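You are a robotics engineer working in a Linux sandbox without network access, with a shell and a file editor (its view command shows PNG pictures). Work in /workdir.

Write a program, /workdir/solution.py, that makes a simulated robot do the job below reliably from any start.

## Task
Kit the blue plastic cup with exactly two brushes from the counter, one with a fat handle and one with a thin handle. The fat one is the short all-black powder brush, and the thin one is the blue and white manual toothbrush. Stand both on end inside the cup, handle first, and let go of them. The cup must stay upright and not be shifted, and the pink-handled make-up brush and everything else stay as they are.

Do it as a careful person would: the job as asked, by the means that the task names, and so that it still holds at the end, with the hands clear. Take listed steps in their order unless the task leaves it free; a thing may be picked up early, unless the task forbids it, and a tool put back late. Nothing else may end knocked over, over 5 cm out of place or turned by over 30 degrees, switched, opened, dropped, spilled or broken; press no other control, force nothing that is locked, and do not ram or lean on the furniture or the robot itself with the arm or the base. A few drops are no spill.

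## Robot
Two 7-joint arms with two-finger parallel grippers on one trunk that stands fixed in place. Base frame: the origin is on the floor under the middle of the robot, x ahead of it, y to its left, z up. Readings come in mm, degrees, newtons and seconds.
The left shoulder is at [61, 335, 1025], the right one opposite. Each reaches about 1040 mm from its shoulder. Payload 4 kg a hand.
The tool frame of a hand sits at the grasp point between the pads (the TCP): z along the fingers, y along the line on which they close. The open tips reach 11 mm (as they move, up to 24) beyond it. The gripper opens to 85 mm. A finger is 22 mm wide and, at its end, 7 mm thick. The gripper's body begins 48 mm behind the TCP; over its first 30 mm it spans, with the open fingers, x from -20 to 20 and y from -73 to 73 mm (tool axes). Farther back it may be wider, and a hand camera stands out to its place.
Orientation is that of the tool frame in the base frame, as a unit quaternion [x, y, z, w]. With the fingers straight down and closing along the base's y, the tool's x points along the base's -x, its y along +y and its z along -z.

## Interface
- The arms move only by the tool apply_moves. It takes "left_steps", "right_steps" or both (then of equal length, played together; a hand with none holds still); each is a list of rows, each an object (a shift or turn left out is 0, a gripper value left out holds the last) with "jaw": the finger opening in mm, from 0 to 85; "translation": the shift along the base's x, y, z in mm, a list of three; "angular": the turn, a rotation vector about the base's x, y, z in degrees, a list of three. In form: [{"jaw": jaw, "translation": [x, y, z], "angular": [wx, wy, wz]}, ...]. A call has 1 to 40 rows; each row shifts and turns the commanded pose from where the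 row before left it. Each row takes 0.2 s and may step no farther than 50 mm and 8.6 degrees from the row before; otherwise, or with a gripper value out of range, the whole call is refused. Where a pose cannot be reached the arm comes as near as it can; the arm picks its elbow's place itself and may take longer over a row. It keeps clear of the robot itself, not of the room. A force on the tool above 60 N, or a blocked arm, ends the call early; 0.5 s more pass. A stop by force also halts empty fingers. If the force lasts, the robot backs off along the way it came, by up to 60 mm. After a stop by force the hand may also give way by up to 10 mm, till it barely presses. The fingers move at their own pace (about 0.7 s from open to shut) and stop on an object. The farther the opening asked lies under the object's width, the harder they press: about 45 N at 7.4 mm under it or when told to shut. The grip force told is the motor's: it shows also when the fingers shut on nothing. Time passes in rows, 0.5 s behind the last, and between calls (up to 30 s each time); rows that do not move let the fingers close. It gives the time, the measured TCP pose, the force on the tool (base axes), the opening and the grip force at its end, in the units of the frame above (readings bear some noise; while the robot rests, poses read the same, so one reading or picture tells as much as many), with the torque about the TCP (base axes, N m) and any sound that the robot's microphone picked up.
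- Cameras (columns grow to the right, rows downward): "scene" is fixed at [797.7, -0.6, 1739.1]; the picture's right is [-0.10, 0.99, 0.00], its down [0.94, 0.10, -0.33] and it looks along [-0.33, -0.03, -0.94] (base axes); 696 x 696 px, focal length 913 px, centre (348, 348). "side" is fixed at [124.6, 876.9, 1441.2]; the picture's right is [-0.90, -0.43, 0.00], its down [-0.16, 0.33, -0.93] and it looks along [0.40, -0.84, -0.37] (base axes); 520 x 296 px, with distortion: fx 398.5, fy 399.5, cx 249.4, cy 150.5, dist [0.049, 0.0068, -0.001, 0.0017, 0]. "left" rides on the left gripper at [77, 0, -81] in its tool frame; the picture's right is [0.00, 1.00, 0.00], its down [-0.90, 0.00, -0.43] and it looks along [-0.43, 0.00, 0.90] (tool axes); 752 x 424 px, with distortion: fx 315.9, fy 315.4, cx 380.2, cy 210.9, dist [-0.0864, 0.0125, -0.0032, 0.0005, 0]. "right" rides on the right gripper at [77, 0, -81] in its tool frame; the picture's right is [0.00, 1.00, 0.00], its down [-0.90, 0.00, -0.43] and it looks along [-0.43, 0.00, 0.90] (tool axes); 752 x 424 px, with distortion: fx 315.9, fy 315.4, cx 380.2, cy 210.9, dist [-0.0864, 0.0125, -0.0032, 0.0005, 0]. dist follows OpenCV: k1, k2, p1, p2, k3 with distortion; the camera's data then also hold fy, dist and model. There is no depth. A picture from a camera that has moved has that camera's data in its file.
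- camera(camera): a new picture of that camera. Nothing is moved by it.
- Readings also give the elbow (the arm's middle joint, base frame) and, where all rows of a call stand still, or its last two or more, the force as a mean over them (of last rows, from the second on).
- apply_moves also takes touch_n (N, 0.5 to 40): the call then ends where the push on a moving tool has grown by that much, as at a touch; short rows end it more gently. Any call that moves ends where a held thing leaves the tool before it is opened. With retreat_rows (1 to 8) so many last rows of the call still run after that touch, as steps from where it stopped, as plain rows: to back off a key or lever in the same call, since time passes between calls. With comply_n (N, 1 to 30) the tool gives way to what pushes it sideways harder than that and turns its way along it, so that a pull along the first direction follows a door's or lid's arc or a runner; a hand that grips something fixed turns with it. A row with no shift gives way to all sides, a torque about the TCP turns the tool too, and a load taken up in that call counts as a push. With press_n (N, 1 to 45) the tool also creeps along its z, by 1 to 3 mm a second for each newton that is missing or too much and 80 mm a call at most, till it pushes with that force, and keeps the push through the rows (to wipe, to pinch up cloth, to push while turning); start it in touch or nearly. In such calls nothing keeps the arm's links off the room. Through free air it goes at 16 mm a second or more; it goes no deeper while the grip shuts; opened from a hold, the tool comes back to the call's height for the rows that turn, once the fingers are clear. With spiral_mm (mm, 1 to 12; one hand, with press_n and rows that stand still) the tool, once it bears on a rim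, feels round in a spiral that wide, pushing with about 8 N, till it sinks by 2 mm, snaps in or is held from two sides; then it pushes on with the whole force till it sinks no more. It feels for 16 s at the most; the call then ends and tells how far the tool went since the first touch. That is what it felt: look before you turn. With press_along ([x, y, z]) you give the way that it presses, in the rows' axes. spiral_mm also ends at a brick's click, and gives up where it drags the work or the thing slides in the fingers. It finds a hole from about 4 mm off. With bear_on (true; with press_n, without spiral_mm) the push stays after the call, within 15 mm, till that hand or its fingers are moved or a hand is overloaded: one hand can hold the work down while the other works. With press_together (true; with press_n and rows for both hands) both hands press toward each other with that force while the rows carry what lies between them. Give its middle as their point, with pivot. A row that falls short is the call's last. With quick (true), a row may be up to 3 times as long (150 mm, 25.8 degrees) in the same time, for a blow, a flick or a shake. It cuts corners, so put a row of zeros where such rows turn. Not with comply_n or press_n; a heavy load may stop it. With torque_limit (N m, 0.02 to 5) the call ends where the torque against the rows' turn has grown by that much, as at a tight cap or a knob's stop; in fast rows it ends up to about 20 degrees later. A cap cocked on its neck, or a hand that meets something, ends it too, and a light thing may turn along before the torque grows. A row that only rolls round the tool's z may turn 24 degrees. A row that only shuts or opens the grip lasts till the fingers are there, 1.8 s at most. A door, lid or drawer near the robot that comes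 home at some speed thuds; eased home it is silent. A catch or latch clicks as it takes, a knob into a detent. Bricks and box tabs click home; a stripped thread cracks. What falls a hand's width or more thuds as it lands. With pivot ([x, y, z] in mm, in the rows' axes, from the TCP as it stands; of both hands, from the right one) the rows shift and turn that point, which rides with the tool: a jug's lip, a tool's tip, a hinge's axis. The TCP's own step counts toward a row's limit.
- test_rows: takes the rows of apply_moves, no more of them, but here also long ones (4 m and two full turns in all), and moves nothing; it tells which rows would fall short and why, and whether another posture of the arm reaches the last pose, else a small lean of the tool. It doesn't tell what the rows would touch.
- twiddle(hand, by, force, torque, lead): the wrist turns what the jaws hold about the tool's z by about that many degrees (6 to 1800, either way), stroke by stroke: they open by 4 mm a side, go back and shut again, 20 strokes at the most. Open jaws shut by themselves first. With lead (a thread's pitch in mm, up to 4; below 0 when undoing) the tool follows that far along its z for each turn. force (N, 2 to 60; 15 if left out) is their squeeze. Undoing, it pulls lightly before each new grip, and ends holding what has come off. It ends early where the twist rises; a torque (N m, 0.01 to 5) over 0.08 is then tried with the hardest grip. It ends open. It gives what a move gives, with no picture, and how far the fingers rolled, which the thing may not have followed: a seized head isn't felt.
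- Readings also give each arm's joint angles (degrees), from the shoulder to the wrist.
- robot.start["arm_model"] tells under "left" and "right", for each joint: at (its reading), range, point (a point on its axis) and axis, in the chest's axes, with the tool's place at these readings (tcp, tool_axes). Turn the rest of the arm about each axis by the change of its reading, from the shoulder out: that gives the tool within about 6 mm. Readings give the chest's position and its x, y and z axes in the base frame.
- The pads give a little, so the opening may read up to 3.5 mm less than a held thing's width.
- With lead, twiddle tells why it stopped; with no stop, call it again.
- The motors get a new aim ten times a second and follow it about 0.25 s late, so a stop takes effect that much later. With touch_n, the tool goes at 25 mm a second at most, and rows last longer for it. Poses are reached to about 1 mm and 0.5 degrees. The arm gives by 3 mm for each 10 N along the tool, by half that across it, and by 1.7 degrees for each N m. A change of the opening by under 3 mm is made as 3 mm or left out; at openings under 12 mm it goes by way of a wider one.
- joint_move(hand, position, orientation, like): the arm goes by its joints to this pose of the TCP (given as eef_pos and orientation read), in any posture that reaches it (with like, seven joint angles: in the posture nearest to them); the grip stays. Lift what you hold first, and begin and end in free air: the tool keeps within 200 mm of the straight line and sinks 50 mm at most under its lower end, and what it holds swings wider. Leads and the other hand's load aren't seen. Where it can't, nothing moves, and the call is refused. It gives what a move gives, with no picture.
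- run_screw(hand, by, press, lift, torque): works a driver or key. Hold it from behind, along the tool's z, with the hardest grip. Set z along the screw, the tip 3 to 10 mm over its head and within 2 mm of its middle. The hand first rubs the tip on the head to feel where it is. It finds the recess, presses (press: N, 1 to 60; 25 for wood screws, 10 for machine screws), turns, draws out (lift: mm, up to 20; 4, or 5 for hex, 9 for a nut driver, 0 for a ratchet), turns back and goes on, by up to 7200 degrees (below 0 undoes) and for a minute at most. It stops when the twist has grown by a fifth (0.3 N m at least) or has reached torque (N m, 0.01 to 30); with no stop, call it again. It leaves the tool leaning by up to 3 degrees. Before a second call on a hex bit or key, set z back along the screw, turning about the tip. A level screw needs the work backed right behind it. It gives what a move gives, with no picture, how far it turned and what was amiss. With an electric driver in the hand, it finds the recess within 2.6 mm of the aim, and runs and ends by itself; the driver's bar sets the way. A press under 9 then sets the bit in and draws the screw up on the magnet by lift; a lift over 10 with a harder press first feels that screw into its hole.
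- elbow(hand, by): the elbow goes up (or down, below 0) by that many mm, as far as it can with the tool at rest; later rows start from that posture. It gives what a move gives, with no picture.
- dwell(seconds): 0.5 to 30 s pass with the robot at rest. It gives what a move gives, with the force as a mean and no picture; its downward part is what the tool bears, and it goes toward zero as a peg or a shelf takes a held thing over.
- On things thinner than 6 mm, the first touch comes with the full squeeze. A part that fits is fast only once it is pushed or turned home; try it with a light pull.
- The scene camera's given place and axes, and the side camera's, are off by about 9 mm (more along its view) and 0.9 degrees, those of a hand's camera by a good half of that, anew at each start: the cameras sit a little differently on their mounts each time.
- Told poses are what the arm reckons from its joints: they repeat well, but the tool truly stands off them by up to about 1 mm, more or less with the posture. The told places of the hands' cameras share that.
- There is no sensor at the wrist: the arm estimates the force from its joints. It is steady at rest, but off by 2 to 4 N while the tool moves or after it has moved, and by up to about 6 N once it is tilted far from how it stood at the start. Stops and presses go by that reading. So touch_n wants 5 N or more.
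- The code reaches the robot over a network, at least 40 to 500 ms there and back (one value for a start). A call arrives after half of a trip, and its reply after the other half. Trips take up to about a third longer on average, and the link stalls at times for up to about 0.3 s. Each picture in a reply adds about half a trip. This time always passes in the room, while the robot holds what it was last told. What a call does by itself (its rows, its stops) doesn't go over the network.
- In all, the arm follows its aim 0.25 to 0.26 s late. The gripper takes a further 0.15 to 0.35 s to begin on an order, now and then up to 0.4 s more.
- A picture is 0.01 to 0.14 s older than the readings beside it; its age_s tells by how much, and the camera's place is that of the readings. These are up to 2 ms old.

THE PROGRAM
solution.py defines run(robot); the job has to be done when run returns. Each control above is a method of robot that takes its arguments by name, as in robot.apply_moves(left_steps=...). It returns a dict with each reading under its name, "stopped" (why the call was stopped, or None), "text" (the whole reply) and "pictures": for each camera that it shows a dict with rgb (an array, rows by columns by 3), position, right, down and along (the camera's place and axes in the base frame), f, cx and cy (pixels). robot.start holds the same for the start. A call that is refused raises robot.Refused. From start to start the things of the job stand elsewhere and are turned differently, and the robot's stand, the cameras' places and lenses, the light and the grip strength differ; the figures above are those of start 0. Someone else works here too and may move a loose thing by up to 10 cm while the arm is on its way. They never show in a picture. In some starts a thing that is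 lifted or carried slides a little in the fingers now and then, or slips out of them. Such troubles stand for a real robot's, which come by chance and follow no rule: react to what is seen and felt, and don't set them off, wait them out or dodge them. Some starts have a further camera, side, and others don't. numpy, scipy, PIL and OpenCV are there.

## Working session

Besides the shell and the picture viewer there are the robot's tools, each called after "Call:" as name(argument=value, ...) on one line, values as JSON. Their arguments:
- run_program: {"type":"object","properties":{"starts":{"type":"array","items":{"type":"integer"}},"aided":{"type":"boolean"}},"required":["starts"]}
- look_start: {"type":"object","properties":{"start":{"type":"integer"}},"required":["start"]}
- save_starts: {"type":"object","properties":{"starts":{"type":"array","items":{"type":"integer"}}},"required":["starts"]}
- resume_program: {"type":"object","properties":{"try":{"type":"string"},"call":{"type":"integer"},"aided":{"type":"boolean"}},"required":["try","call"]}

Start 0 reads:
t: 0.0
left_eef_pos: [349.6, 139.1, 1160.1]
left_orientation: [0.0, 1.0, 0.0, 0.0]
left_force: [0.0, 0.0, 0.0]
left_moment: [0.0, 0.0, 0.0]
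left_finger_gap: 85.1
left_grip_force: 0.0
left_joint angles: [12.1, 5.6, -23.9, 80.2, 2.3, 94.6, 144.3]
left_elbow: [99.1, 328.0, 1444.0]
right_eef_pos: [407.9, -210.9, 1104.4]
right_orientation: [-0.001, 1.0, 0.0, 0.001]
right_force: [0.0, 0.0, 0.0]
right_moment: [0.0, 0.0, 0.0]
right_finger_gap: 85.1
right_grip_force: 0.1
right_joint angles: [-33.4, 19.2, -72.0, 86.2, 18.3, 87.7, 141.7]
right_elbow: [164.9, -411.0, 1424.1]
chest position: [-0.2, -0.1, 1024.9]
chest axes: [[1.0, -0.0002, 0.0], [0.0002, 1.0, 0.0], [0.0, 0.0, 1.0]]
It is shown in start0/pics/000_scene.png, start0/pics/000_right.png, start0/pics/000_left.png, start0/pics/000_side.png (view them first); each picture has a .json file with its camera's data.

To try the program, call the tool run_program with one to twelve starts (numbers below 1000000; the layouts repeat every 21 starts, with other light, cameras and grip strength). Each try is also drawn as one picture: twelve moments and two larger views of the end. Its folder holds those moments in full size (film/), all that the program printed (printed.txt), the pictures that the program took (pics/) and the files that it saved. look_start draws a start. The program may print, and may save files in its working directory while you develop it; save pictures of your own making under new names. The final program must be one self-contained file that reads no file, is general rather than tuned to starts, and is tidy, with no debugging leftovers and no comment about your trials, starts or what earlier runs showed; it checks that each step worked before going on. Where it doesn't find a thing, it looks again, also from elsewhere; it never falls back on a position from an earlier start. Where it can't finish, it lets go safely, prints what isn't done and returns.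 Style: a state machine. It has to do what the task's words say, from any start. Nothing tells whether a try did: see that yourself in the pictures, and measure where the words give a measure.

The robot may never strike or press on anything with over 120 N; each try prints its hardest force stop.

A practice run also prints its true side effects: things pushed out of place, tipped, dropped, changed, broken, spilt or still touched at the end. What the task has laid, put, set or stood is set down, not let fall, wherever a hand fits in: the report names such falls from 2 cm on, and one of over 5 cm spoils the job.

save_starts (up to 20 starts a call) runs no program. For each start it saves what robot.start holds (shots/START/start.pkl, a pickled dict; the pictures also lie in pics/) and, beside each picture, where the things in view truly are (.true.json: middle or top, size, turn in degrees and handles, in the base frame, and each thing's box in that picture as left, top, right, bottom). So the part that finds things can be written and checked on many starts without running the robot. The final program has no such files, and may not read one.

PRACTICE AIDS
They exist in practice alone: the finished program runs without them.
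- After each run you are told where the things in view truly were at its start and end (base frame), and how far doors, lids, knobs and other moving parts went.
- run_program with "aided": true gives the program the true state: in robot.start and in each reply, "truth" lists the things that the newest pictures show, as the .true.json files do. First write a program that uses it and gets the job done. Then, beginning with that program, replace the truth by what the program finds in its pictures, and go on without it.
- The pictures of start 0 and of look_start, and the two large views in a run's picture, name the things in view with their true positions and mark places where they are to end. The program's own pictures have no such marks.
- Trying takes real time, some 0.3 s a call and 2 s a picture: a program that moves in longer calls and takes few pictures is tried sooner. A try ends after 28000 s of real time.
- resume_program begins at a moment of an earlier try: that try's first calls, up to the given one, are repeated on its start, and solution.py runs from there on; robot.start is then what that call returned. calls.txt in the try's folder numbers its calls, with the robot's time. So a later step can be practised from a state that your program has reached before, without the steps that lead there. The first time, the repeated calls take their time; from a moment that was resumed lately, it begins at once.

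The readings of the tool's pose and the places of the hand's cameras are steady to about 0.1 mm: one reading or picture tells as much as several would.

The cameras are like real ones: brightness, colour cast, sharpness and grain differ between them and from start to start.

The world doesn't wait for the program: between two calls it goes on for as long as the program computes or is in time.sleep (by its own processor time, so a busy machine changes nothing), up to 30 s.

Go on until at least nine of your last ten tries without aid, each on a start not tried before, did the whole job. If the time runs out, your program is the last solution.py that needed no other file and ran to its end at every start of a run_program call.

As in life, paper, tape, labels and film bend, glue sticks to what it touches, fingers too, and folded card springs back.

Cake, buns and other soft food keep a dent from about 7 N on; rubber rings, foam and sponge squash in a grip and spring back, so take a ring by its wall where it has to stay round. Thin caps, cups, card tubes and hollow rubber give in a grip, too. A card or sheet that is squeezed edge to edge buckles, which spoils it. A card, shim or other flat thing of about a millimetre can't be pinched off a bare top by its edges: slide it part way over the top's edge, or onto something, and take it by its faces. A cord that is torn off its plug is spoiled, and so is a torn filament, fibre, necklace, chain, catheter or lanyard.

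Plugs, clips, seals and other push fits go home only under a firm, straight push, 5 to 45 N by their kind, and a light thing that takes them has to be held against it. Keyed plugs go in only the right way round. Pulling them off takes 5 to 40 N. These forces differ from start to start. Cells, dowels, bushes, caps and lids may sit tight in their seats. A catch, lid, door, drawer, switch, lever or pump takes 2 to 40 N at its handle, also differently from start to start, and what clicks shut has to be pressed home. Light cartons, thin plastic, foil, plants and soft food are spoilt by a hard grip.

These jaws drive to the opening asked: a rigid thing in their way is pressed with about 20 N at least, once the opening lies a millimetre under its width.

```bash
cd /workdir; ls -laR . | head -50; for f in start0/pics/*.json; do echo $f; cat $f; echo; done; nproc; free -g; python3 -V; python3 -c "import cv2, scipy, numpy; print(cv2.__version__, scipy.__version__, numpy.__version__)"; pip list 2>/dev/null
```

```text
.:
total 16
drwxr-xr-x  4 agent agent 4096 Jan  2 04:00 .
drwxr-xr-x 22 root  root  4096 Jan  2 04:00 ..
drwxr-xr-x  2 agent agent 4096 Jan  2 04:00 pics
drwxr-xr-x  3 agent agent 4096 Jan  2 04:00 start0

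./pics:
total 8
drwxr-xr-x 2 agent agent 4096 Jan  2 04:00 .
drwxr-xr-x 4 agent agent 4096 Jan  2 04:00 ..

./start0:
total 12
drwxr-xr-x 3 agent agent 4096 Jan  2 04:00 .
drwxr-xr-x 4 agent agent 4096 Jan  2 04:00 ..
drwxr-xr-x 2 agent agent 4096 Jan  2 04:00 pics

./start0/pics:
total 1728
drwxr-xr-x 2 agent agent   4096 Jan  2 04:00 .
drwxr-xr-x 3 agent agent   4096 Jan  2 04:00 ..
-rw-r--r-- 1 agent agent    268 Jan  1  1970 000_left.json
-rw-r--r-- 1 agent agent 456258 Jan  1  1970 000_left.png
-rw-r--r-- 1 agent agent    274 Jan  1  1970 000_right.json
-rw-r--r-- 1 agent agent 366658 Jan  1  1970 000_right.png
-rw-r--r-- 1 agent agent    195 Jan  1  1970 000_scene.json
-rw-r--r-- 1 agent agent 699987 Jan  1  1970 000_scene.png
-rw-r--r-- 1 agent agent    272 Jan  1  1970 000_side.json
-rw-r--r-- 1 agent agent 216899 Jan  1  1970 000_side.png
start0/pics/000_left.json
{"position": [272.9, 139.1, 1241.0], "right": [0.001, 1.0, -0.0025], "down": [0.9029, 0.0003, 0.43], "along": [0.43, -0.0026, -0.9028], "f": 315.9, "cx": 380.2, "cy": 210.9, "fy": 315.4, "dist": [-0.0864, 0.0125, -0.0032, 0.0005, 0], "model": "radial", "age_s": 0.035}
start0/pics/000_right.json
{"position": [331.3, -210.5, 1185.6], "right": [-0.0003, 1.0, -0.0015], "down": [0.9026, 0.0009, 0.4305], "along": [0.4306, -0.0012, -0.9026], "f": 315.9, "cx": 380.2, "cy": 210.9, "fy": 315.4, "dist": [-0.0864, 0.0125, -0.0032, 0.0005, 0], "model": "radial", "age_s": 0.03}
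start0/pics/000_scene.json
{"position": [797.7, -0.6, 1739.1], "right": [-0.1042, 0.9946, 0.0], "down": [0.9381, 0.0983, -0.3323], "along": [-0.3304, -0.0346, -0.9432], "f": 912.9, "cx": 348.0, "cy": 348.0, "age_s": 0.075}
start0/pics/000_side.json
{"position": [124.6, 876.9, 1441.2], "right": [-0.904, -0.4275, 0.0], "down": [-0.1572, 0.3325, -0.9299], "along": [0.3975, -0.8406, -0.3678], "f": 398.5, "cx": 249.4, "cy": 150.5, "fy": 399.5, "dist": [0.049, 0.0068, -0.001, 0.0017, 0], "model": "radial", "age_s": 0.102}
2
               total        used        free      shared  buff/cache   available
Mem:               3           0           3           0           0           3
Swap:              0           0           0
Python 3.13.15
4.12.0 1.16.1 2.3.5
```

View /workdir/start0/pics/000_scene.png

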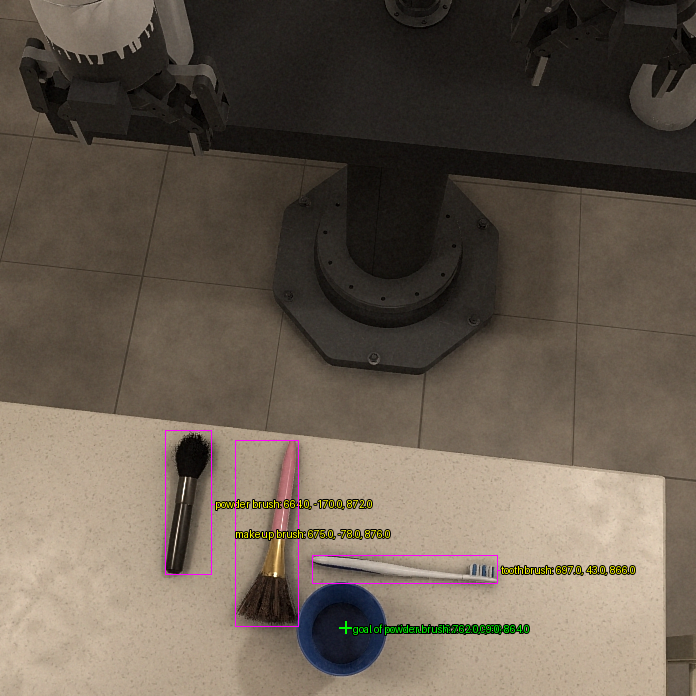

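View /workdir/start0/pics/000_right.png

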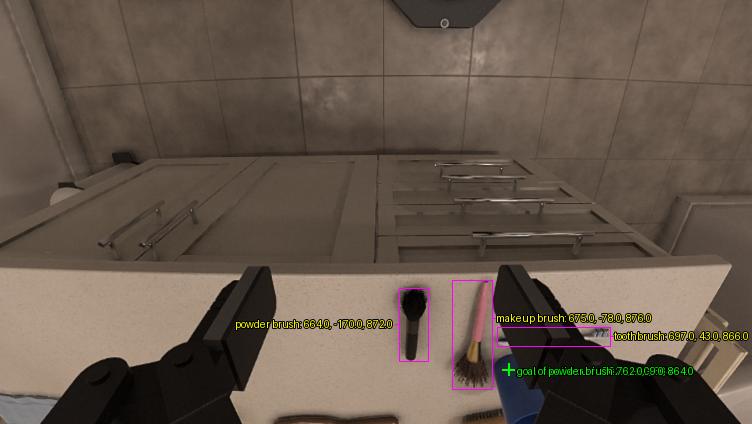

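View /workdir/start0/pics/000_left.png

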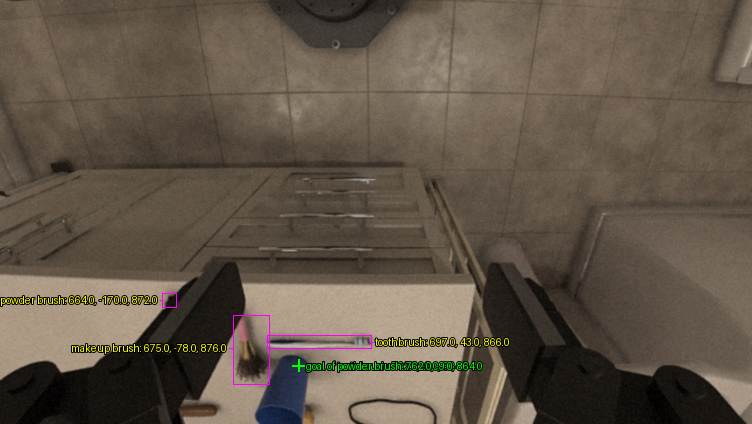

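View /workdir/start0/pics/000_side.png

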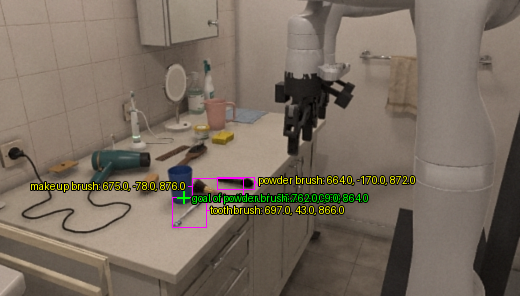

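Call:
save_starts(starts=[0,1,2,3,4,5,6,7,8,9,10,11,12,13,14,15,16,17,18,19])

```text
shots/0: start.pkl, pics/000_scene.true.json, pics/000_right.true.json, pics/000_left.true.json, pics/000_side.true.json
shots/1: start.pkl, pics/000_scene.true.json, pics/000_right.true.json, pics/000_left.true.json, pics/000_side.true.json
shots/2: start.pkl, pics/000_scene.true.json, pics/000_right.true.json, pics/000_left.true.json, pics/000_side.true.json
shots/3: start.pkl, pics/000_scene.true.json, pics/000_right.true.json, pics/000_left.true.json, pics/000_side.true.json
shots/4: start.pkl, pics/000_scene.true.json, pics/000_right.true.json, pics/000_left.true.json, pics/000_side.true.json
shots/5: start.pkl, pics/000_scene.true.json, pics/000_right.true.json, pics/000_left.true.json, pics/000_side.true.json
shots/6: start.pkl, pics/000_scene.true.json, pics/000_right.true.json, pics/000_left.true.json, pics/000_side.true.json
shots/7: start.pkl, pics/000_scene.true.json, pics/000_right.true.json, pics/000_left.true.json, pics/000_side.true.json
shots/8: start.pkl, pics/000_scene.true.json, pics/000_right.true.json, pics/000_left.true.json, pics/000_side.true.json
shots/9: start.pkl, pics/000_scene.true.json, pics/000_right.true.json, pics/000_left.true.json, pics/000_side.true.json
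shots/10: start.pkl, pics/000_scene.true.json, pics/000_right.true.json, pics/000_left.true.json, pics/000_side.true.json
shots/11: start.pkl, pics/000_scene.true.json, pics/000_right.true.json, pics/000_left.true.json, pics/000_side.true.json
shots/12: start.pkl, pics/000_scene.true.json, pics/000_right.true.json, pics/000_left.true.json, pics/000_side.true.json
shots/13: start.pkl, pics/000_scene.true.json, pics/000_right.true.json, pics/000_left.true.json, pics/000_side.true.json
shots/14: start.pkl, pics/000_scene.true.json, pics/000_right.true.json, pics/000_left.true.json, pics/000_side.true.json
shots/15: start.pkl, pics/000_scene.true.json, pics/000_right.true.json, pics/000_left.true.json, pics/000_side.true.json
shots/16: start.pkl, pics/000_scene.true.json, pics/000_right.true.json, pics/000_left.true.json, pics/000_side.true.json
shots/17: start.pkl, pics/000_scene.true.json, pics/000_right.true.json, pics/000_left.true.json, pics/000_side.true.json
shots/18: start.pkl, pics/000_scene.true.json, pics/000_right.true.json, pics/000_left.true.json, pics/000_side.true.json
shots/19: start.pkl, pics/000_scene.true.json, pics/000_right.true.json, pics/000_left.true.json, pics/000_side.true.json
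```

```bash
cd /workdir; ls shots/0 shots/0/pics; for f in shots/0/pics/*.true.json; do echo $f; cat $f; echo; done; python3 -c "
import pickle
d=pickle.load(open('shots/0/start.pkl','rb'))
for k,v in d.items():
    if k=='pictures':
        for c,p in v.items(): print(c,{a:(b if a!='rgb' else b.shape) for a,b in p.items()})
    else: print(k, repr(v))
"
```

```text
shots/0:
pics
start.pkl

shots/0/pics:
000_left.json
000_left.png
000_left.true.json
000_right.json
000_right.png
000_right.true.json
000_scene.json
000_scene.png
000_scene.true.json
000_side.json
000_side.png
000_side.true.json
shots/0/pics/000_left.true.json
{"time_s": 0.0, "things": [{"name": "toothbrush", "centre": [697.0, 43.0, 866.0], "size": [14.0, 18.0, 173.0], "yaw": -11.0, "tilt": 89, "foot_top_z": [857.0, 874.0], "box": [267, 335, 371, 348]}, {"name": "beaker", "top": [762.0, -9.0, 864.0], "size": [39.0, 39.0], "yaw": 93.0}, {"name": "powder brush", "centre": [664.0, -170.0, 872.0], "size": [31.0, 31.0, 127.0], "yaw": -91.0, "tilt": 86, "foot_top_z": [850.0, 894.0], "box": [162, 293, 176, 307]}, {"name": "makeup brush", "centre": [675.0, -78.0, 876.0], "size": [173.0, 31.0, 31.0], "yaw": 0.0, "tilt": 0, "foot_top_z": [860.0, 891.0], "box": [233, 315, 269, 384]}]}
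shots/0/pics/000_right.true.json
{"time_s": 0.0, "things": [{"name": "toothbrush", "centre": [697.0, 43.0, 866.0], "size": [14.0, 18.0, 173.0], "yaw": -11.0, "tilt": 89, "foot_top_z": [857.0, 874.0], "box": [497, 327, 610, 346]}, {"name": "beaker", "top": [762.0, -9.0, 864.0], "size": [39.0, 39.0], "yaw": 93.0}, {"name": "powder brush", "centre": [664.0, -170.0, 872.0], "size": [31.0, 31.0, 127.0], "yaw": -91.0, "tilt": 86, "foot_top_z": [850.0, 894.0], "box": [399, 288, 428, 361]}, {"name": "makeup brush", "centre": [675.0, -78.0, 876.0], "size": [173.0, 31.0, 31.0], "yaw": 0.0, "tilt": 0, "foot_top_z": [860.0, 891.0], "box": [452, 280, 492, 389]}]}
shots/0/pics/000_scene.true.json
{"time_s": 0.0, "things": [{"name": "toothbrush", "centre": [697.0, 43.0, 866.0], "size": [14.0, 18.0, 173.0], "yaw": -11.0, "tilt": 89, "foot_top_z": [857.0, 874.0], "box": [312, 555, 497, 583]}, {"name": "beaker", "top": [762.0, -9.0, 864.0], "size": [39.0, 39.0], "yaw": 93.0}, {"name": "powder brush", "centre": [664.0, -170.0, 872.0], "size": [31.0, 31.0, 127.0], "yaw": -91.0, "tilt": 86, "foot_top_z": [850.0, 894.0], "box": [165, 430, 211, 574]}, {"name": "makeup brush", "centre": [675.0, -78.0, 876.0], "size": [173.0, 31.0, 31.0], "yaw": 0.0, "tilt": 0, "foot_top_z": [860.0, 891.0], "box": [235, 440, 298, 626]}]}
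shots/0/pics/000_side.true.json
{"time_s": 0.0, "things": [{"name": "toothbrush", "centre": [697.0, 43.0, 866.0], "size": [14.0, 18.0, 173.0], "yaw": -11.0, "tilt": 89, "foot_top_z": [857.0, 874.0], "box": [172, 197, 206, 227]}, {"name": "beaker", "top": [762.0, -9.0, 864.0], "size": [39.0, 39.0], "yaw": 93.0}, {"name": "powder brush", "centre": [664.0, -170.0, 872.0], "size": [31.0, 31.0, 127.0], "yaw": -91.0, "tilt": 86, "foot_top_z": [850.0, 894.0], "box": [217, 177, 254, 189]}, {"name": "makeup brush", "centre": [675.0, -78.0, 876.0], "size": [173.0, 31.0, 31.0], "yaw": 0.0, "tilt": 0, "foot_top_z": [860.0, 891.0], "box": [192, 178, 243, 201]}]}
stopped None
text 't: 0.0\nleft_eef_pos: [349.6, 139.1, 1160.1]\nleft_orientation: [0.0, 1.0, 0.0, 0.0]\nleft_force: [0.0, 0.0, 0.0]\nleft_moment: [0.0, 0.0, 0.0]\nleft_finger_gap: 85.1\nleft_grip_force: 0.0\nleft_joint angles: [12.1, 5.6, -23.9, 80.2, 2.3, 94.6, 144.3]\nleft_elbow: [99.1, 328.0, 1444.0]\nright_eef_pos: [407.9, -210.9, 1104.4]\nright_orientation: [-0.001, 1.0, 0.0, 0.001]\nright_force: [0.0, 0.0, 0.0]\nright_moment: [0.0, 0.0, 0.0]\nright_finger_gap: 85.1\nright_grip_force: 0.1\nright_joint angles: [-33.4, 19.2, -72.0, 86.2, 18.3, 87.7, 141.7]\nright_elbow: [164.9, -411.0, 1424.1]\nchest position: [-0.2, -0.1, 1024.9]\nchest axes: [[1.0, -0.0002, 0.0], [0.0002, 1.0, 0.0], [0.0, 0.0, 1.0]]'
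t 0.0
left_eef_pos [349.6, 139.1, 1160.1]
left_orientation [0.0, 1.0, 0.0, 0.0]
left_force [0.0, 0.0, 0.0]
left_moment [0.0, 0.0, 0.0]
left_finger_gap 85.1
left_grip_force 0.0
left_joint angles [12.1, 5.6, -23.9, 80.2, 2.3, 94.6, 144.3]
left_elbow [99.1, 328.0, 1444.0]
right_eef_pos [407.9, -210.9, 1104.4]
right_orientation [-0.001, 1.0, 0.0, 0.001]
right_force [0.0, 0.0, 0.0]
right_moment [0.0, 0.0, 0.0]
right_finger_gap 85.1
right_grip_force 0.1
right_joint angles [-33.4, 19.2, -72.0, 86.2, 18.3, 87.7, 141.7]
right_elbow [164.9, -411.0, 1424.1]
chest position [-0.2, -0.1, 1024.9]
chest axes [[1.0, -0.0002, 0.0], [0.0002, 1.0, 0.0], [0.0, 0.0, 1.0]]
scene {'position': array([ 7.9770e+02, -6.0000e-01,  1.7391e+03]), 'right': array([-0.1042,  0.9946,  0.    ]), 'down': array([ 0.9381,  0.0983, -0.3323]), 'along': array([-0.3304, -0.0346, -0.9432]), 'f': 912.9, 'cx': 348.0, 'cy': 348.0, 'age_s': 0.075, 'rgb': (696, 696, 3)}
right {'position': array([ 331.3, -210.5, 1185.6]), 'right': array([-3.0e-04,  1.0e+00, -1.5e-03]), 'down': array([9.026e-01, 9.000e-04, 4.305e-01]), 'along': array([ 0.4306, -0.0012, -0.9026]), 'f': 315.9, 'cx': 380.2, 'cy': 210.9, 'fy': 315.4, 'dist': array([-0.0864,  0.0125, -0.0032,  0.0005,  0.    ]), 'model': 'radial', 'age_s': 0.03, 'rgb': (424, 752, 3)}
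left {'position': array([ 272.9,  139.1, 1241. ]), 'right': array([ 0.001 ,  1.    , -0.0025]), 'down': array([9.029e-01, 3.000e-04, 4.300e-01]), 'along': array([ 0.43  , -0.0026, -0.9028]), 'f': 315.9, 'cx': 380.2, 'cy': 210.9, 'fy': 315.4, 'dist': array([-0.0864,  0.0125, -0.0032,  0.0005,  0.    ]), 'model': 'radial', 'age_s': 0.035, 'rgb': (424, 752, 3)}
side {'position': array([ 124.6,  876.9, 1441.2]), 'right': array([-0.904 , -0.4275,  0.    ]), 'down': array([-0.1572,  0.3325, -0.9299]), 'along': array([ 0.3975, -0.8406, -0.3678]), 'f': 398.5, 'cx': 249.4, 'cy': 150.5, 'fy': 399.5, 'dist': array([ 0.049 ,  0.0068, -0.001 ,  0.0017,  0.    ]), 'model': 'radial', 'age_s': 0.102, 'rgb': (296, 520, 3)}
arm_model {'left': {'at': [12.11, 5.62, -23.89, 80.22, 2.27, 94.58, 144.27], 'range': [[-175.0, 175.0], [-126.0, 126.0], [-175.0, 175.0], [2.0, 145.0], [-175.0, 175.0], [-117.0, 117.0], [-175.0, 175.0]], 'point': [[60.0, 330.0, -128.4], [61.1, 335.3, 0.0], [82.6, 337.2, 209.4], [99.0, 327.7, 419.0], [264.0, 201.3, 436.1], [349.6, 139.5, 444.7], [349.6, 139.2, 277.2]], 'axis': [[0.0, 0.0, -1.0], [0.2098, 0.9777, 0.0], [0.0957, -0.0205, 0.9952], [0.5859, 0.8094, -0.0396], [0.8093, -0.5818, 0.0809], [0.5837, 0.812, -0.0002], [0.0007, -0.0007, -1.0]], 'slides': [False, False, False, False, False, False, False], 'tcp': [349.7, 139.1, 135.2], 'tool_axes': [[-1.0, -0.0002, -0.0007], [-0.0002, 1.0, -0.0007], [0.0007, -0.0007, -1.0]]}, 'right': {'at': [-33.38, 19.21, -72.05, 86.22, 18.3, 87.7, 141.67], 'range': [[-175.0, 175.0], [-126.0, 126.0], [-175.0, 175.0], [2.0, 145.0], [-175.0, 175.0], [-117.0, 117.0], [-175.0, 175.0]], 'point': [[60.0, -330.0, -128.4], [57.0, -334.5, 0.0], [111.3, -377.9, 198.7], [165.5, -411.2, 399.3], [324.9, -277.0, 393.2], [407.8, -211.1, 389.0], [407.9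, -210.9, 221.6]], 'axis': [[0.0, 0.0, 1.0], [0.5502, 0.835, 0.0], [-0.2748, 0.1811, -0.9443], [-0.5805, 0.7516, 0.3131], [-0.7829, -0.6209, 0.039], [-0.6214, 0.7835, -0.0007], [-0.0013, -0.0001, 1.0]], 'slides': [False, False, False, False, False, False, False], 'tcp': [408.1, -210.9, 79.5], 'tool_axes': [[-1.0, -0.0015, -0.0013], [-0.0015, 1.0, 0.0001], [0.0013, 0.0001, -1.0]]}}
```

Call:
save_starts(starts=[20,21,22,23,24,25,26,27,28,29,30,31,32,33,34,35,36,37,38,39])

```text
shots/20: start.pkl, pics/000_scene.true.json, pics/000_right.true.json, pics/000_left.true.json, pics/000_side.true.json
shots/21: start.pkl, pics/000_scene.true.json, pics/000_right.true.json, pics/000_left.true.json, pics/000_side.true.json
shots/22: start.pkl, pics/000_scene.true.json, pics/000_right.true.json, pics/000_left.true.json, pics/000_side.true.json
shots/23: start.pkl, pics/000_scene.true.json, pics/000_right.true.json, pics/000_left.true.json, pics/000_side.true.json
shots/24: start.pkl, pics/000_scene.true.json, pics/000_right.true.json, pics/000_left.true.json, pics/000_side.true.json
shots/25: start.pkl, pics/000_scene.true.json, pics/000_right.true.json, pics/000_left.true.json, pics/000_side.true.json
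shots/26: start.pkl, pics/000_scene.true.json, pics/000_right.true.json, pics/000_left.true.json, pics/000_side.true.json
shots/27: start.pkl, pics/000_scene.true.json, pics/000_right.true.json, pics/000_left.true.json, pics/000_side.true.json
shots/28: start.pkl, pics/000_scene.true.json, pics/000_right.true.json, pics/000_left.true.json, pics/000_side.true.json
shots/29: start.pkl, pics/000_scene.true.json, pics/000_right.true.json, pics/000_left.true.json, pics/000_side.true.json
shots/30: start.pkl, pics/000_scene.true.json, pics/000_right.true.json, pics/000_left.true.json, pics/000_side.true.json
shots/31: start.pkl, pics/000_scene.true.json, pics/000_right.true.json, pics/000_left.true.json, pics/000_side.true.json
shots/32: start.pkl, pics/000_scene.true.json, pics/000_right.true.json, pics/000_left.true.json, pics/000_side.true.json
shots/33: start.pkl, pics/000_scene.true.json, pics/000_right.true.json, pics/000_left.true.json, pics/000_side.true.json
shots/34: start.pkl, pics/000_scene.true.json, pics/000_right.true.json, pics/000_left.true.json, pics/000_side.true.json
shots/35: start.pkl, pics/000_scene.true.json, pics/000_right.true.json, pics/000_left.true.json, pics/000_side.true.json
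shots/36: start.pkl, pics/000_scene.true.json, pics/000_right.true.json, pics/000_left.true.json, pics/000_side.true.json
shots/37: start.pkl, pics/000_scene.true.json, pics/000_right.true.json, pics/000_left.true.json, pics/000_side.true.json
shots/38: start.pkl, pics/000_scene.true.json, pics/000_right.true.json, pics/000_left.true.json, pics/000_side.true.json
shots/39: start.pkl, pics/000_scene.true.json, pics/000_right.true.json, pics/000_left.true.json, pics/000_side.true.json
```

```bash
cd /workdir; mkdir -p dev view; cat > dev/survey.py <<'E'
import pickle,json,numpy as np,cv2
for s in range(40):
    d=pickle.load(open(f'shots/{s}/start.pkl','rb'))
    T={}
    for c in d['pictures']:
        for t in json.load(open(f'shots/{s}/pics/000_{c}.true.json'))['things']: T[t['name']]=t
    p=d['pictures']['scene']
    print(s, 'L',d['left_eef_pos'],'R',d['right_eef_pos'],'cam',p['position'],p['f'],p['rgb'].shape[:2], list(d['pictures']), d['chest position'])
    for n,t in T.items(): print('     ',n,t.get('centre',t.get('top')),t['size'],t['yaw'],t.get('tilt'),t.get('foot_top_z'))
E
python3 dev/survey.py | head -150
python3 - <<'E'
import pickle,numpy as np,cv2
ims=[]
for s in range(21):
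    d=pickle.load(open(f'/workdir/shots/{s}/start.pkl','rb'))
    im=cv2.resize(d['pictures']['scene']['rgb'],(500,500),interpolation=cv2.INTER_AREA)[:,:,::-1].copy()
    cv2.putText(im,str(s),(5,25),0,0.9,(0,255,255),2); ims.append(im)
ims+= [np.zeros_like(ims[0])]*3
cv2.imwrite('/workdir/view/scenes_a.png',np.vstack([np.hstack(ims[i:i+4]) for i in range(0,12,4)]))
cv2.imwrite('/workdir/view/scenes_b.png',np.vstack([np.hstack(ims[i:i+4]) for i in range(12,24,4)]))
E
```

```text
0 L [349.6, 139.1, 1160.1] R [407.9, -210.9, 1104.4] cam [ 7.9770e+02 -6.0000e-01  1.7391e+03] 912.9 (696, 696) ['scene', 'right', 'left', 'side'] [-0.2, -0.1, 1024.9]
      toothbrush [697.0, 43.0, 866.0] [14.0, 18.0, 173.0] -11.0 89 [857.0, 874.0]
      beaker [762.0, -9.0, 864.0] [39.0, 39.0] 93.0 None None
      powder brush [664.0, -170.0, 872.0] [31.0, 31.0, 127.0] -91.0 86 [850.0, 894.0]
      makeup brush [675.0, -78.0, 876.0] [173.0, 31.0, 31.0] 0.0 0 [860.0, 891.0]
1 L [390.7, 244.1, 1153.2] R [369.2, -73.8, 1143.6] cam [ 867.5   70.7 1718.3] 847.6 (696, 696) ['scene', 'right', 'left', 'side'] [-0.1, -0.1, 1024.7]
      toothbrush [697.0, 143.0, 866.0] [14.0, 18.0, 173.0] -11.0 89 [857.0, 874.0]
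      beaker [790.0, 205.0, 864.0] [39.0, 39.0] 92.0 None None
      powder brush [664.0, -70.0, 872.0] [31.0, 31.0, 127.0] -91.0 86 [850.0, 894.0]
      makeup brush [675.0, 22.0, 876.0] [173.0, 31.0, 31.0] 0.0 0 [860.0, 891.0]
2 L [416.0, 196.3, 1136.9] R [430.0, -163.1, 1087.3] cam [ 656.3   41.5 1776.7] 709.3 (696, 696) ['scene', 'right', 'left', 'side'] [0.1, -0.1, 1024.9]
      toothbrush [747.0, 93.0, 866.0] [14.0, 18.0, 173.0] -11.0 89 [857.0, 874.0]
      beaker [758.0, 250.0, 864.0] [39.0, 39.0] 151.0 None None
      powder brush [714.0, -120.0, 872.0] [31.0, 31.0, 127.0] -91.0 86 [850.0, 894.0]
      makeup brush [725.0, -28.0, 876.0] [173.0, 31.0, 31.0] 0.0 0 [860.0, 891.0]
      plastic cup [758.0, 250.0, 910.0] [74.0, 72.0, 100.0] 151.0 0 [860.0, 960.0]
3 L [344.3, 151.7, 1193.6] R [417.9, -190.5, 1084.9] cam [6.432e+02 1.400e+00 1.779e+03] 707.1 (696, 696) ['scene', 'right', 'left', 'side'] [-0.1, -0.1, 1024.8]
      toothbrush [747.0, 93.0, 866.0] [14.0, 18.0, 173.0] -11.0 89 [857.0, 874.0]
      beaker [681.0, 44.0, 864.0] [39.0, 39.0] -178.0 None None
      powder brush [714.0, -120.0, 872.0] [31.0, 31.0, 127.0] -91.0 86 [850.0, 894.0]
      plastic cup [681.0, 44.0, 910.0] [74.0, 72.0, 100.0] -178.0 0 [860.0, 960.0]
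      makeup brush [725.0, -28.0, 876.0] [173.0, 31.0, 31.0] 0.0 0 [860.0, 891.0]
4 L [424.8, 175.1, 1115.0] R [425.4, -174.3, 1118.5] cam [ 714.6  -44.5 1737.3] 944.4 (696, 696) ['scene', 'right', 'left', 'side'] [-0.1, -0.0, 1024.6]
      toothbrush [747.0, 93.0, 866.0] [14.0, 18.0, 173.0] -11.0 89 [857.0, 874.0]
      beaker [661.0, 63.0, 864.0] [39.0, 39.0] -67.0 None None
      powder brush [714.0, -120.0, 872.0] [31.0, 31.0, 127.0] -91.0 86 [850.0, 894.0]
      plastic cup [661.0, 63.0, 910.0] [74.0, 72.0, 100.0] -67.0 0 [860.0, 960.0]
      makeup brush [725.0, -28.0, 876.0] [173.0, 31.0, 31.0] 0.0 0 [860.0, 891.0]
5 L [338.5, 541.8, 1141.7] R [320.0, -197.5, 1194.7] cam [ 697.9  -34.6 1937.2] 494.0 (696, 696) ['scene', 'right', 'left', 'side'] [-0.1, -0.2, 1024.7]
      toothbrush [747.0, 93.0, 866.0] [14.0, 18.0, 173.0] -11.0 89 [857.0, 874.0]
      beaker [800.0, -208.0, 864.0] [39.0, 39.0] 23.0 None None
      powder brush [714.0, -120.0, 872.0] [31.0, 31.0, 127.0] -91.0 86 [850.0, 894.0]
6 L [440.1, 134.5, 1087.7] R [322.4, -193.7, 1189.6] cam [ 767.8   57.6 1821.1] 732.8 (696, 696) ['scene', 'right', 'left', 'side'] [0.1, 0.2, 1024.8]
      toothbrush [747.0, 93.0, 866.0] [14.0, 18.0, 173.0] -11.0 89 [857.0, 874.0]
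      beaker [856.0, -104.0, 864.0] [39.0, 39.0] 15.0 None None
      powder brush [714.0, -120.0, 872.0] [31.0, 31.0, 127.0] -91.0 86 [850.0, 894.0]
      makeup brush [725.0, -28.0, 876.0] [173.0, 31.0, 31.0] 0.0 0 [860.0, 891.0]
7 L [345.8, 148.5, 1183.2] R [360.8, -106.0, 1152.2] cam [ 620.6 -120.  1744.5] 786.2 (696, 696) ['scene', 'right', 'left', 'side'] [-0.0, -0.1, 1024.9]
      toothbrush [697.0, 143.0, 866.0] [14.0, 18.0, 173.0] -11.0 89 [857.0, 874.0]
      beaker [779.0, 145.0, 864.0] [39.0, 39.0] 146.0 None None
      powder brush [664.0, -70.0, 872.0] [31.0, 31.0, 127.0] -91.0 86 [850.0, 894.0]
8 L [410.1, 207.4, 1118.6] R [360.1, -108.9, 1179.7] cam [ 822.5   84.6 1703.2] 883.3 (696, 696) ['scene', 'right', 'left', 'side'] [-0.1, -0.1, 1024.8]
      toothbrush [697.0, 93.0, 866.0] [14.0, 18.0, 173.0] -11.0 89 [857.0, 874.0]
      beaker [610.0, 62.0, 864.0] [39.0, 39.0] -118.0 None None
      powder brush [664.0, -120.0, 872.0] [31.0, 31.0, 127.0] -91.0 86 [850.0, 894.0]
      plastic cup [610.0, 62.0, 910.0] [74.0, 72.0, 100.0] -118.0 0 [860.0, 960.0]
9 L [349.8, 138.3, 1175.3] R [415.1, -197.8, 1153.0] cam [ 699.9  232.5 1698.7] 779.9 (696, 696) ['scene', 'right', 'left', 'side'] [-0.0, 0.1, 1024.7]
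      toothbrush [697.0, 93.0, 866.0] [14.0, 18.0, 173.0] -11.0 89 [857.0, 874.0]
      beaker [630.0, 56.0, 864.0] [39.0, 39.0] -83.0 None None
      powder brush [664.0, -120.0, 872.0] [31.0, 31.0, 127.0] -91.0 86 [850.0, 894.0]
      plastic cup [630.0, 56.0, 910.0] [74.0, 72.0, 100.0] -83.0 0 [860.0, 960.0]
      makeup brush [675.0, -28.0, 876.0] [173.0, 31.0, 31.0] 0.0 0 [860.0, 891.0]
10 L [432.5, 156.2, 1088.0] R [391.2, -243.1, 1168.8] cam [ 601.6  121.7 1789.8] 824.9 (696, 696) ['scene', 'right', 'left', 'side'] [0.2, 0.1, 1024.7]
      toothbrush [697.0, 93.0, 866.0] [14.0, 18.0, 173.0] -11.0 89 [857.0, 874.0]
      beaker [812.0, -114.0, 864.0] [39.0, 39.0] -177.0 None None
      powder brush [664.0, -120.0, 872.0] [31.0, 31.0, 127.0] -91.0 86 [850.0, 894.0]
      makeup brush [675.0, -28.0, 876.0] [173.0, 31.0, 31.0] 0.0 0 [860.0, 891.0]
11 L [422.2, 182.8, 1091.3] R [412.1, -203.7, 1133.3] cam [ 705.   -79.4 1745.8] 956.1 (696, 696) ['scene', 'right', 'left', 'side'] [0.0, 0.0, 1024.7]
      toothbrush [697.0, 43.0, 866.0] [14.0, 18.0, 173.0] -11.0 89 [857.0, 874.0]
      beaker [771.0, 63.0, 864.0] [39.0, 39.0] 48.0 None None
      powder brush [664.0, -170.0, 872.0] [31.0, 31.0, 127.0] -91.0 86 [850.0, 894.0]
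      makeup brush [675.0, -78.0, 876.0] [173.0, 31.0, 31.0] 0.0 0 [860.0, 891.0]
      plastic cup [771.0, 63.0, 910.0] [74.0, 72.0, 100.0] 48.0 0 [860.0, 960.0]
12 L [430.5, 162.3, 1130.6] R [405.2, -217.7, 1109.8] cam [ 634.   -76.3 1756.8] 701.2 (696, 696) ['scene', 'right', 'left', 'side'] [0.1, -0.2, 1024.8]
      toothbrush [697.0, 43.0, 866.0] [14.0, 18.0, 173.0] -11.0 89 [857.0, 874.0]
      beaker [792.0, 80.0, 864.0] [39.0, 39.0] -48.0 None None
      powder brush [664.0, -170.0, 872.0] [31.0, 31.0, 127.0] -91.0 86 [850.0, 894.0]
      makeup brush [675.0, -78.0, 876.0] [173.0, 31.0, 31.0] 0.0 0 [860.0, 891.0]
      plastic cup [792.0, 80.0, 910.0] [74.0, 72.0, 100.0] -48.0 0 [860.0, 960.0]
13 L [368.5, 75.2, 1179.3] R [413.9, -200.5, 1165.7] cam [ 617.3 -139.  1802.9] 764.5 (696, 696) ['scene', 'right', 'left', 'side'] [-0.0, -0.1, 1025.0]
      toothbrush [697.0, 93.0, 866.0] [14.0, 18.0, 173.0] -11.0 89 [857.0, 874.0]
      beaker [774.0, -205.0, 864.0] [39.0, 39.0] -81.0 None None
      powder brush [664.0, -120.0, 872.0] [31.0, 31.0, 127.0] -91.0 86 [850.0, 894.0]
      plastic cup [774.0, -205.0, 910.0] [74.0, 72.0, 100.0] -81.0 0 [860.0, 960.0]
      makeup brush [675.0, -28.0, 876.0] [173.0, 31.0, 31.0] 0.0 0 [860.0, 891.0]
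14 L [352.0, 134.4, 1153.2] R [428.9, -164.3, 1148.9] cam [ 496.2  141.3 1736. ] 811.4 (696, 696) ['scene', 'right', 'left', 'side'] [-0.1, 0.1, 1024.8]
      toothbrush [697.0, 93.0, 866.0] [14.0, 18.0, 173.0] -11.0 89 [857.0, 874.0]
      beaker [768.0, 60.0, 864.0] [39.0, 39.0] -113.0 None None
      powder brush [664.0, -120.0, 872.0] [31.0, 31.0, 127.0] -91.0 86 [850.0, 894.0]
      makeup brush [675.0, -28.0, 876.0] [173.0, 31.0, 31.0] 0.0 0 [860.0, 891.0]
15 L [414.8, 198.2, 1114.2] R [349.3, -140.1, 1170.5] cam [ 7.6200e+02 -5.0000e-01  1.7247e+03] 884.2 (696, 696) ['scene', 'right', 'left', 'side'] [-0.1, 0.0, 1024.9]
      toothbrush [697.0, 93.0, 866.0] [14.0, 18.0, 173.0] -11.0 89 [857.0, 874.0]
      beaker [610.0, 45.0, 864.0] [39.0, 39.0] 69.0 None None
      powder brush [664.0, -120.0, 872.0] [31.0, 31.0, 127.0] -91.0 86 [850.0, 894.0]
      plastic cup [610.0, 45.0, 910.0] [74.0, 72.0, 100.0] 69.0 0 [860.0, 960.0]
      makeup brush [675.0, -28.0, 876.0] [173.0, 31.0, 31.0] 0.0 0 [860.0, 891.0]
16 L [427.5, 169.2, 1088.6] R [416.3, -194.5, 1098.7] cam [ 854.9   43.2 1765.4] 938.6 (696, 696) ['scene', 'right', 'left', 'side'] [0.0, -0.1, 1024.9]
      toothbrush [747.0, 93.0, 866.0] [14.0, 18.0, 173.0] -11.0 89 [857.0, 874.0]
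      beaker [861.0, -135.0, 864.0] [39.0, 39.0] -93.0 None None
      powder brush [714.0, -120.0, 872.0] [31.0, 31.0, 127.0] -91.0 86 [850.0, 894.0]
      makeup brush [725.0, -28.0, 876.0] [173.0, 31.0, 31.0] 0.0 0 [860.0, 891.0]
17 L [425.5, 175.1, 1084.9] R [406.3, -217.0, 1169.0] cam [ 656.2 -142.8 1788.7] 857.1 (696, 696) ['scene', 'right', 'left', 'side'] [0.0, 0.0, 1024.7]
      toothbrush [697.0, 143.0, 866.0] [14.0, 18.0, 173.0] -11.0 89 [857.0, 874.0]
      beaker [808.0, -144.0, 864.0] [39.0, 39.0] -99.0 None None
      powder brush [664.0, -70.0, 872.0] [31.0, 31.0, 127.0] -91.0 86 [850.0, 894.0]
      makeup brush [675.0, 22.0, 876.0] [173.0, 31.0, 31.0] 0.0 0 [860.0, 891.0]
18 L [429.4, 163.5, 1145.1] R [352.4, -131.0, 1173.0] cam [ 848.3   -2.1 1740.5] 831.7 (696, 696) ['scene', 'right', 'left', 'side'] [0.1, 0.0, 1024.9]
      toothbrush [747.0, 93.0, 866.0] [14.0, 18.0, 173.0] -11.0 89 [857.0, 874.0]
      beaker [808.0, 151.0, 864.0] [39.0, 39.0] -96.0 None None
      powder brush [714.0, -120.0, 872.0] [31.0, 31.0, 127.0] -91.0 86 [850.0, 894.0]
      plastic cup [808.0, 151.0, 910.0] [74.0, 72.0, 100.0] -96.0 0 [860.0, 960.0]
19 L [339.6, 542.2, 1140.1] R [422.0, -182.1, 1128.6] cam [ 662.1 -102.8 1933. ] 522.9 (696, 696) ['scene', 'right', 'left', 'side'] [-0.0, 0.0, 1024.7]
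      toothbrush [747.0, 93.0, 866.0] [14.0, 18.0, 173.0] -11.0 89 [857.0, 874.0]
      beaker [852.0, -211.0, 864.0] [39.0, 39.0] 2.0 None None
      powder brush [714.0, -120.0, 872.0] [31.0, 31.0, 127.0] -91.0 86 [850.0, 894.0]
      makeup brush [725.0, -28.0, 876.0] [173.0, 31.0, 31.0] 0.0 0 [860.0, 891.0]
20 L [342.8, 155.7, 1183.6] R [355.0, -124.2, 1162.0] cam [ 571.7  110.  1798.7] 669.7 (696, 696) ['scene', 'right', 'left', 'side'] [-0.1, -0.1, 1024.6]
      toothbrush [747.0, 93.0, 866.0] [14.0, 18.0, 173.0] -11.0 89 [857.0, 874.0]
      beaker [852.0, 87.0, 864.0] [39.0, 39.0] 5.0 None None
      powder brush [714.0, -120.0, 872.0] [31.0, 31.0, 127.0] -91.0 86 [850.0, 894.0]
21 L [439.2, 134.6, 1064.6] R [343.5, -153.6, 1182.2] cam [ 804.4 -187.2 1705. ] 902.2 (696, 696) ['scene', 'right', 'left', 'side'] [0.1, 0.1, 1024.8]
      toothbrush [697.0, 43.0, 866.0] [14.0, 18.0, 173.0] -11.0 89 [857.0, 874.0]
      beaker [762.0, -9.0, 864.0] [39.0, 39.0] 93.0 None None
      powder brush [664.0, -170.0, 872.0] [31.0, 31.0, 127.0] -91.0 86 [850.0, 894.0]
      plastic cup [762.0, -9.0, 910.0] [74.0, 72.0, 100.0] 93.0 0 [860.0, 960.0]
      makeup brush [675.0, -78.0, 876.0] [173.0, 31.0, 31.0] 0.0 0 [860.0, 891.0]
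22 L [378.4, 261.2, 1119.7] R [356.4, -120.6, 1177.5] cam [ 653.9  252.9 1775.7] 850.3 (696, 696) ['scene', 'right', 'left', 'side'] [0.1, -0.2, 1025.0]
      toothbrush [697.0, 143.0, 866.0] [14.0, 18.0, 173.0] -11.0 89 [857.0, 874.0]
      beaker [790.0, 205.0, 864.0] [39.0, 39.0] 92.0 None None
      powder brush [664.0, -70.0, 872.0] [31.0, 31.0, 127.0] -91.0 86 [850.0, 894.0]
23 L [379.7, 259.6, 1170.2] R [352.3, -132.2, 1165.9] cam [ 582.9  126.7 1793.2] 640.9 (696, 696) ['scene', 'right', 'left', 'side'] [0.1, -0.0, 1024.7]
      toothbrush [747.0, 93.0, 866.0] [14.0, 18.0, 173.0] -11.0 89 [857.0, 874.0]
      beaker [758.0, 250.0, 864.0] [39.0, 39.0] 151.0 None None
      powder brush [714.0, -120.0, 872.0] [31.0, 31.0, 127.0] -91.0 86 [850.0, 894.0]
24 L [428.9, 166.2, 1093.2] R [359.2, -110.8, 1190.2] cam [ 861.2   40.7 1708.4] 824.0 (696, 696) ['scene', 'right', 'left', 'side'] [-0.1, -0.1, 1024.8]
      toothbrush [747.0, 93.0, 866.0] [14.0, 18.0, 173.0] -11.0 89 [857.0, 874.0]
      beaker [681.0, 44.0, 864.0] [39.0, 39.0] -178.0 None None
      powder brush [714.0, -120.0, 872.0] [31.0, 31.0, 127.0] -91.0 86 [850.0, 894.0]
      plastic cup [681.0, 44.0, 910.0] [74.0, 72.0, 100.0] -178.0 0 [860.0, 960.0]
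      makeup brush [725.0, -28.0, 876.0] [173.0, 31.0, 31.0] 0.0 0 [860.0, 891.0]
25 L [347.5, 144.1, 1193.3] R [429.1, -162.8, 1105.3] cam [ 543.1  -47.3 1769.8] 721.3 (696, 696) ['scene', 'right', 'left', 'side'] [0.0, -0.1, 1024.7]
      toothbrush [747.0, 93.0, 866.0] [14.0, 18.0, 173.0] -11.0 89 [857.0, 874.0]
      beaker [661.0, 63.0, 864.0] [39.0, 39.0] -67.0 None None
      powder brush [714.0, -120.0, 872.0] [31.0, 31.0, 127.0] -91.0 86 [850.0, 894.0]
      plastic cup [661.0, 63.0, 910.0] [74.0, 72.0, 100.0] -67.0 0 [860.0, 960.0]
      makeup brush [725.0, -28.0, 876.0] [173.0, 31.0, 31.0] 0.0 0 [860.0, 891.0]
26 L [338.6, 540.8, 1160.6] R [404.5, -218.9, 1162.3] cam [ 664.1   55.9 1951.4] 446.2 (696, 696) ['scene', 'right', 'left', 'side'] [0.1, 0.0, 1024.8]
      toothbrush [747.0, 93.0, 866.0] [14.0, 18.0, 173.0] -11.0 89 [857.0, 874.0]
      beaker [800.0, -208.0, 864.0] [39.0, 39.0] 23.0 None None
      powder brush [714.0, -120.0, 872.0] [31.0, 31.0, 127.0] -91.0 86 [850.0, 894.0]
27 L [438.4, 138.4, 1121.5] R [419.8, -188.4, 1103.0] cam [ 704.9  103.3 1773.5] 880.1 (696, 696) ['scene', 'right', 'left', 'side'] [-0.2, -0.0, 1024.7]
      toothbrush [747.0, 93.0, 866.0] [14.0, 18.0, 173.0] -11.0 89 [857.0, 874.0]
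      beaker [856.0, -104.0, 864.0] [39.0, 39.0] 15.0 None None
      powder brush [714.0, -120.0, 872.0] [31.0, 31.0, 127.0] -91.0 86 [850.0, 894.0]
      makeup brush [725.0, -28.0, 876.0] [173.0, 31.0, 31.0] 0.0 0 [860.0, 891.0]
28 L [422.4, 181.0, 1090.4] R [367.6, -79.1, 1153.1] cam [ 612.9  134.8 1756.5] 956.1 (696, 696) ['scene', 'right', 'left', 'side'] [0.0, -0.1, 1024.9]
      toothbrush [697.0, 143.0, 866.0] [14.0, 18.0, 173.0] -11.0 89 [857.0, 874.0]
      beaker [779.0, 145.0, 864.0] [39.0, 39.0] 146.0 None None
      powder brush [664.0, -70.0, 872.0] [31.0, 31.0, 127.0] -91.0 86 [850.0, 894.0]
      makeup brush [675.0, 22.0, 876.0] [173.0, 31.0, 31.0] 0.0 0 [860.0, 891.0]Exception ignored on flushing sys.stdout:
BrokenPipeError: [Errno 32] Broken pipe
```

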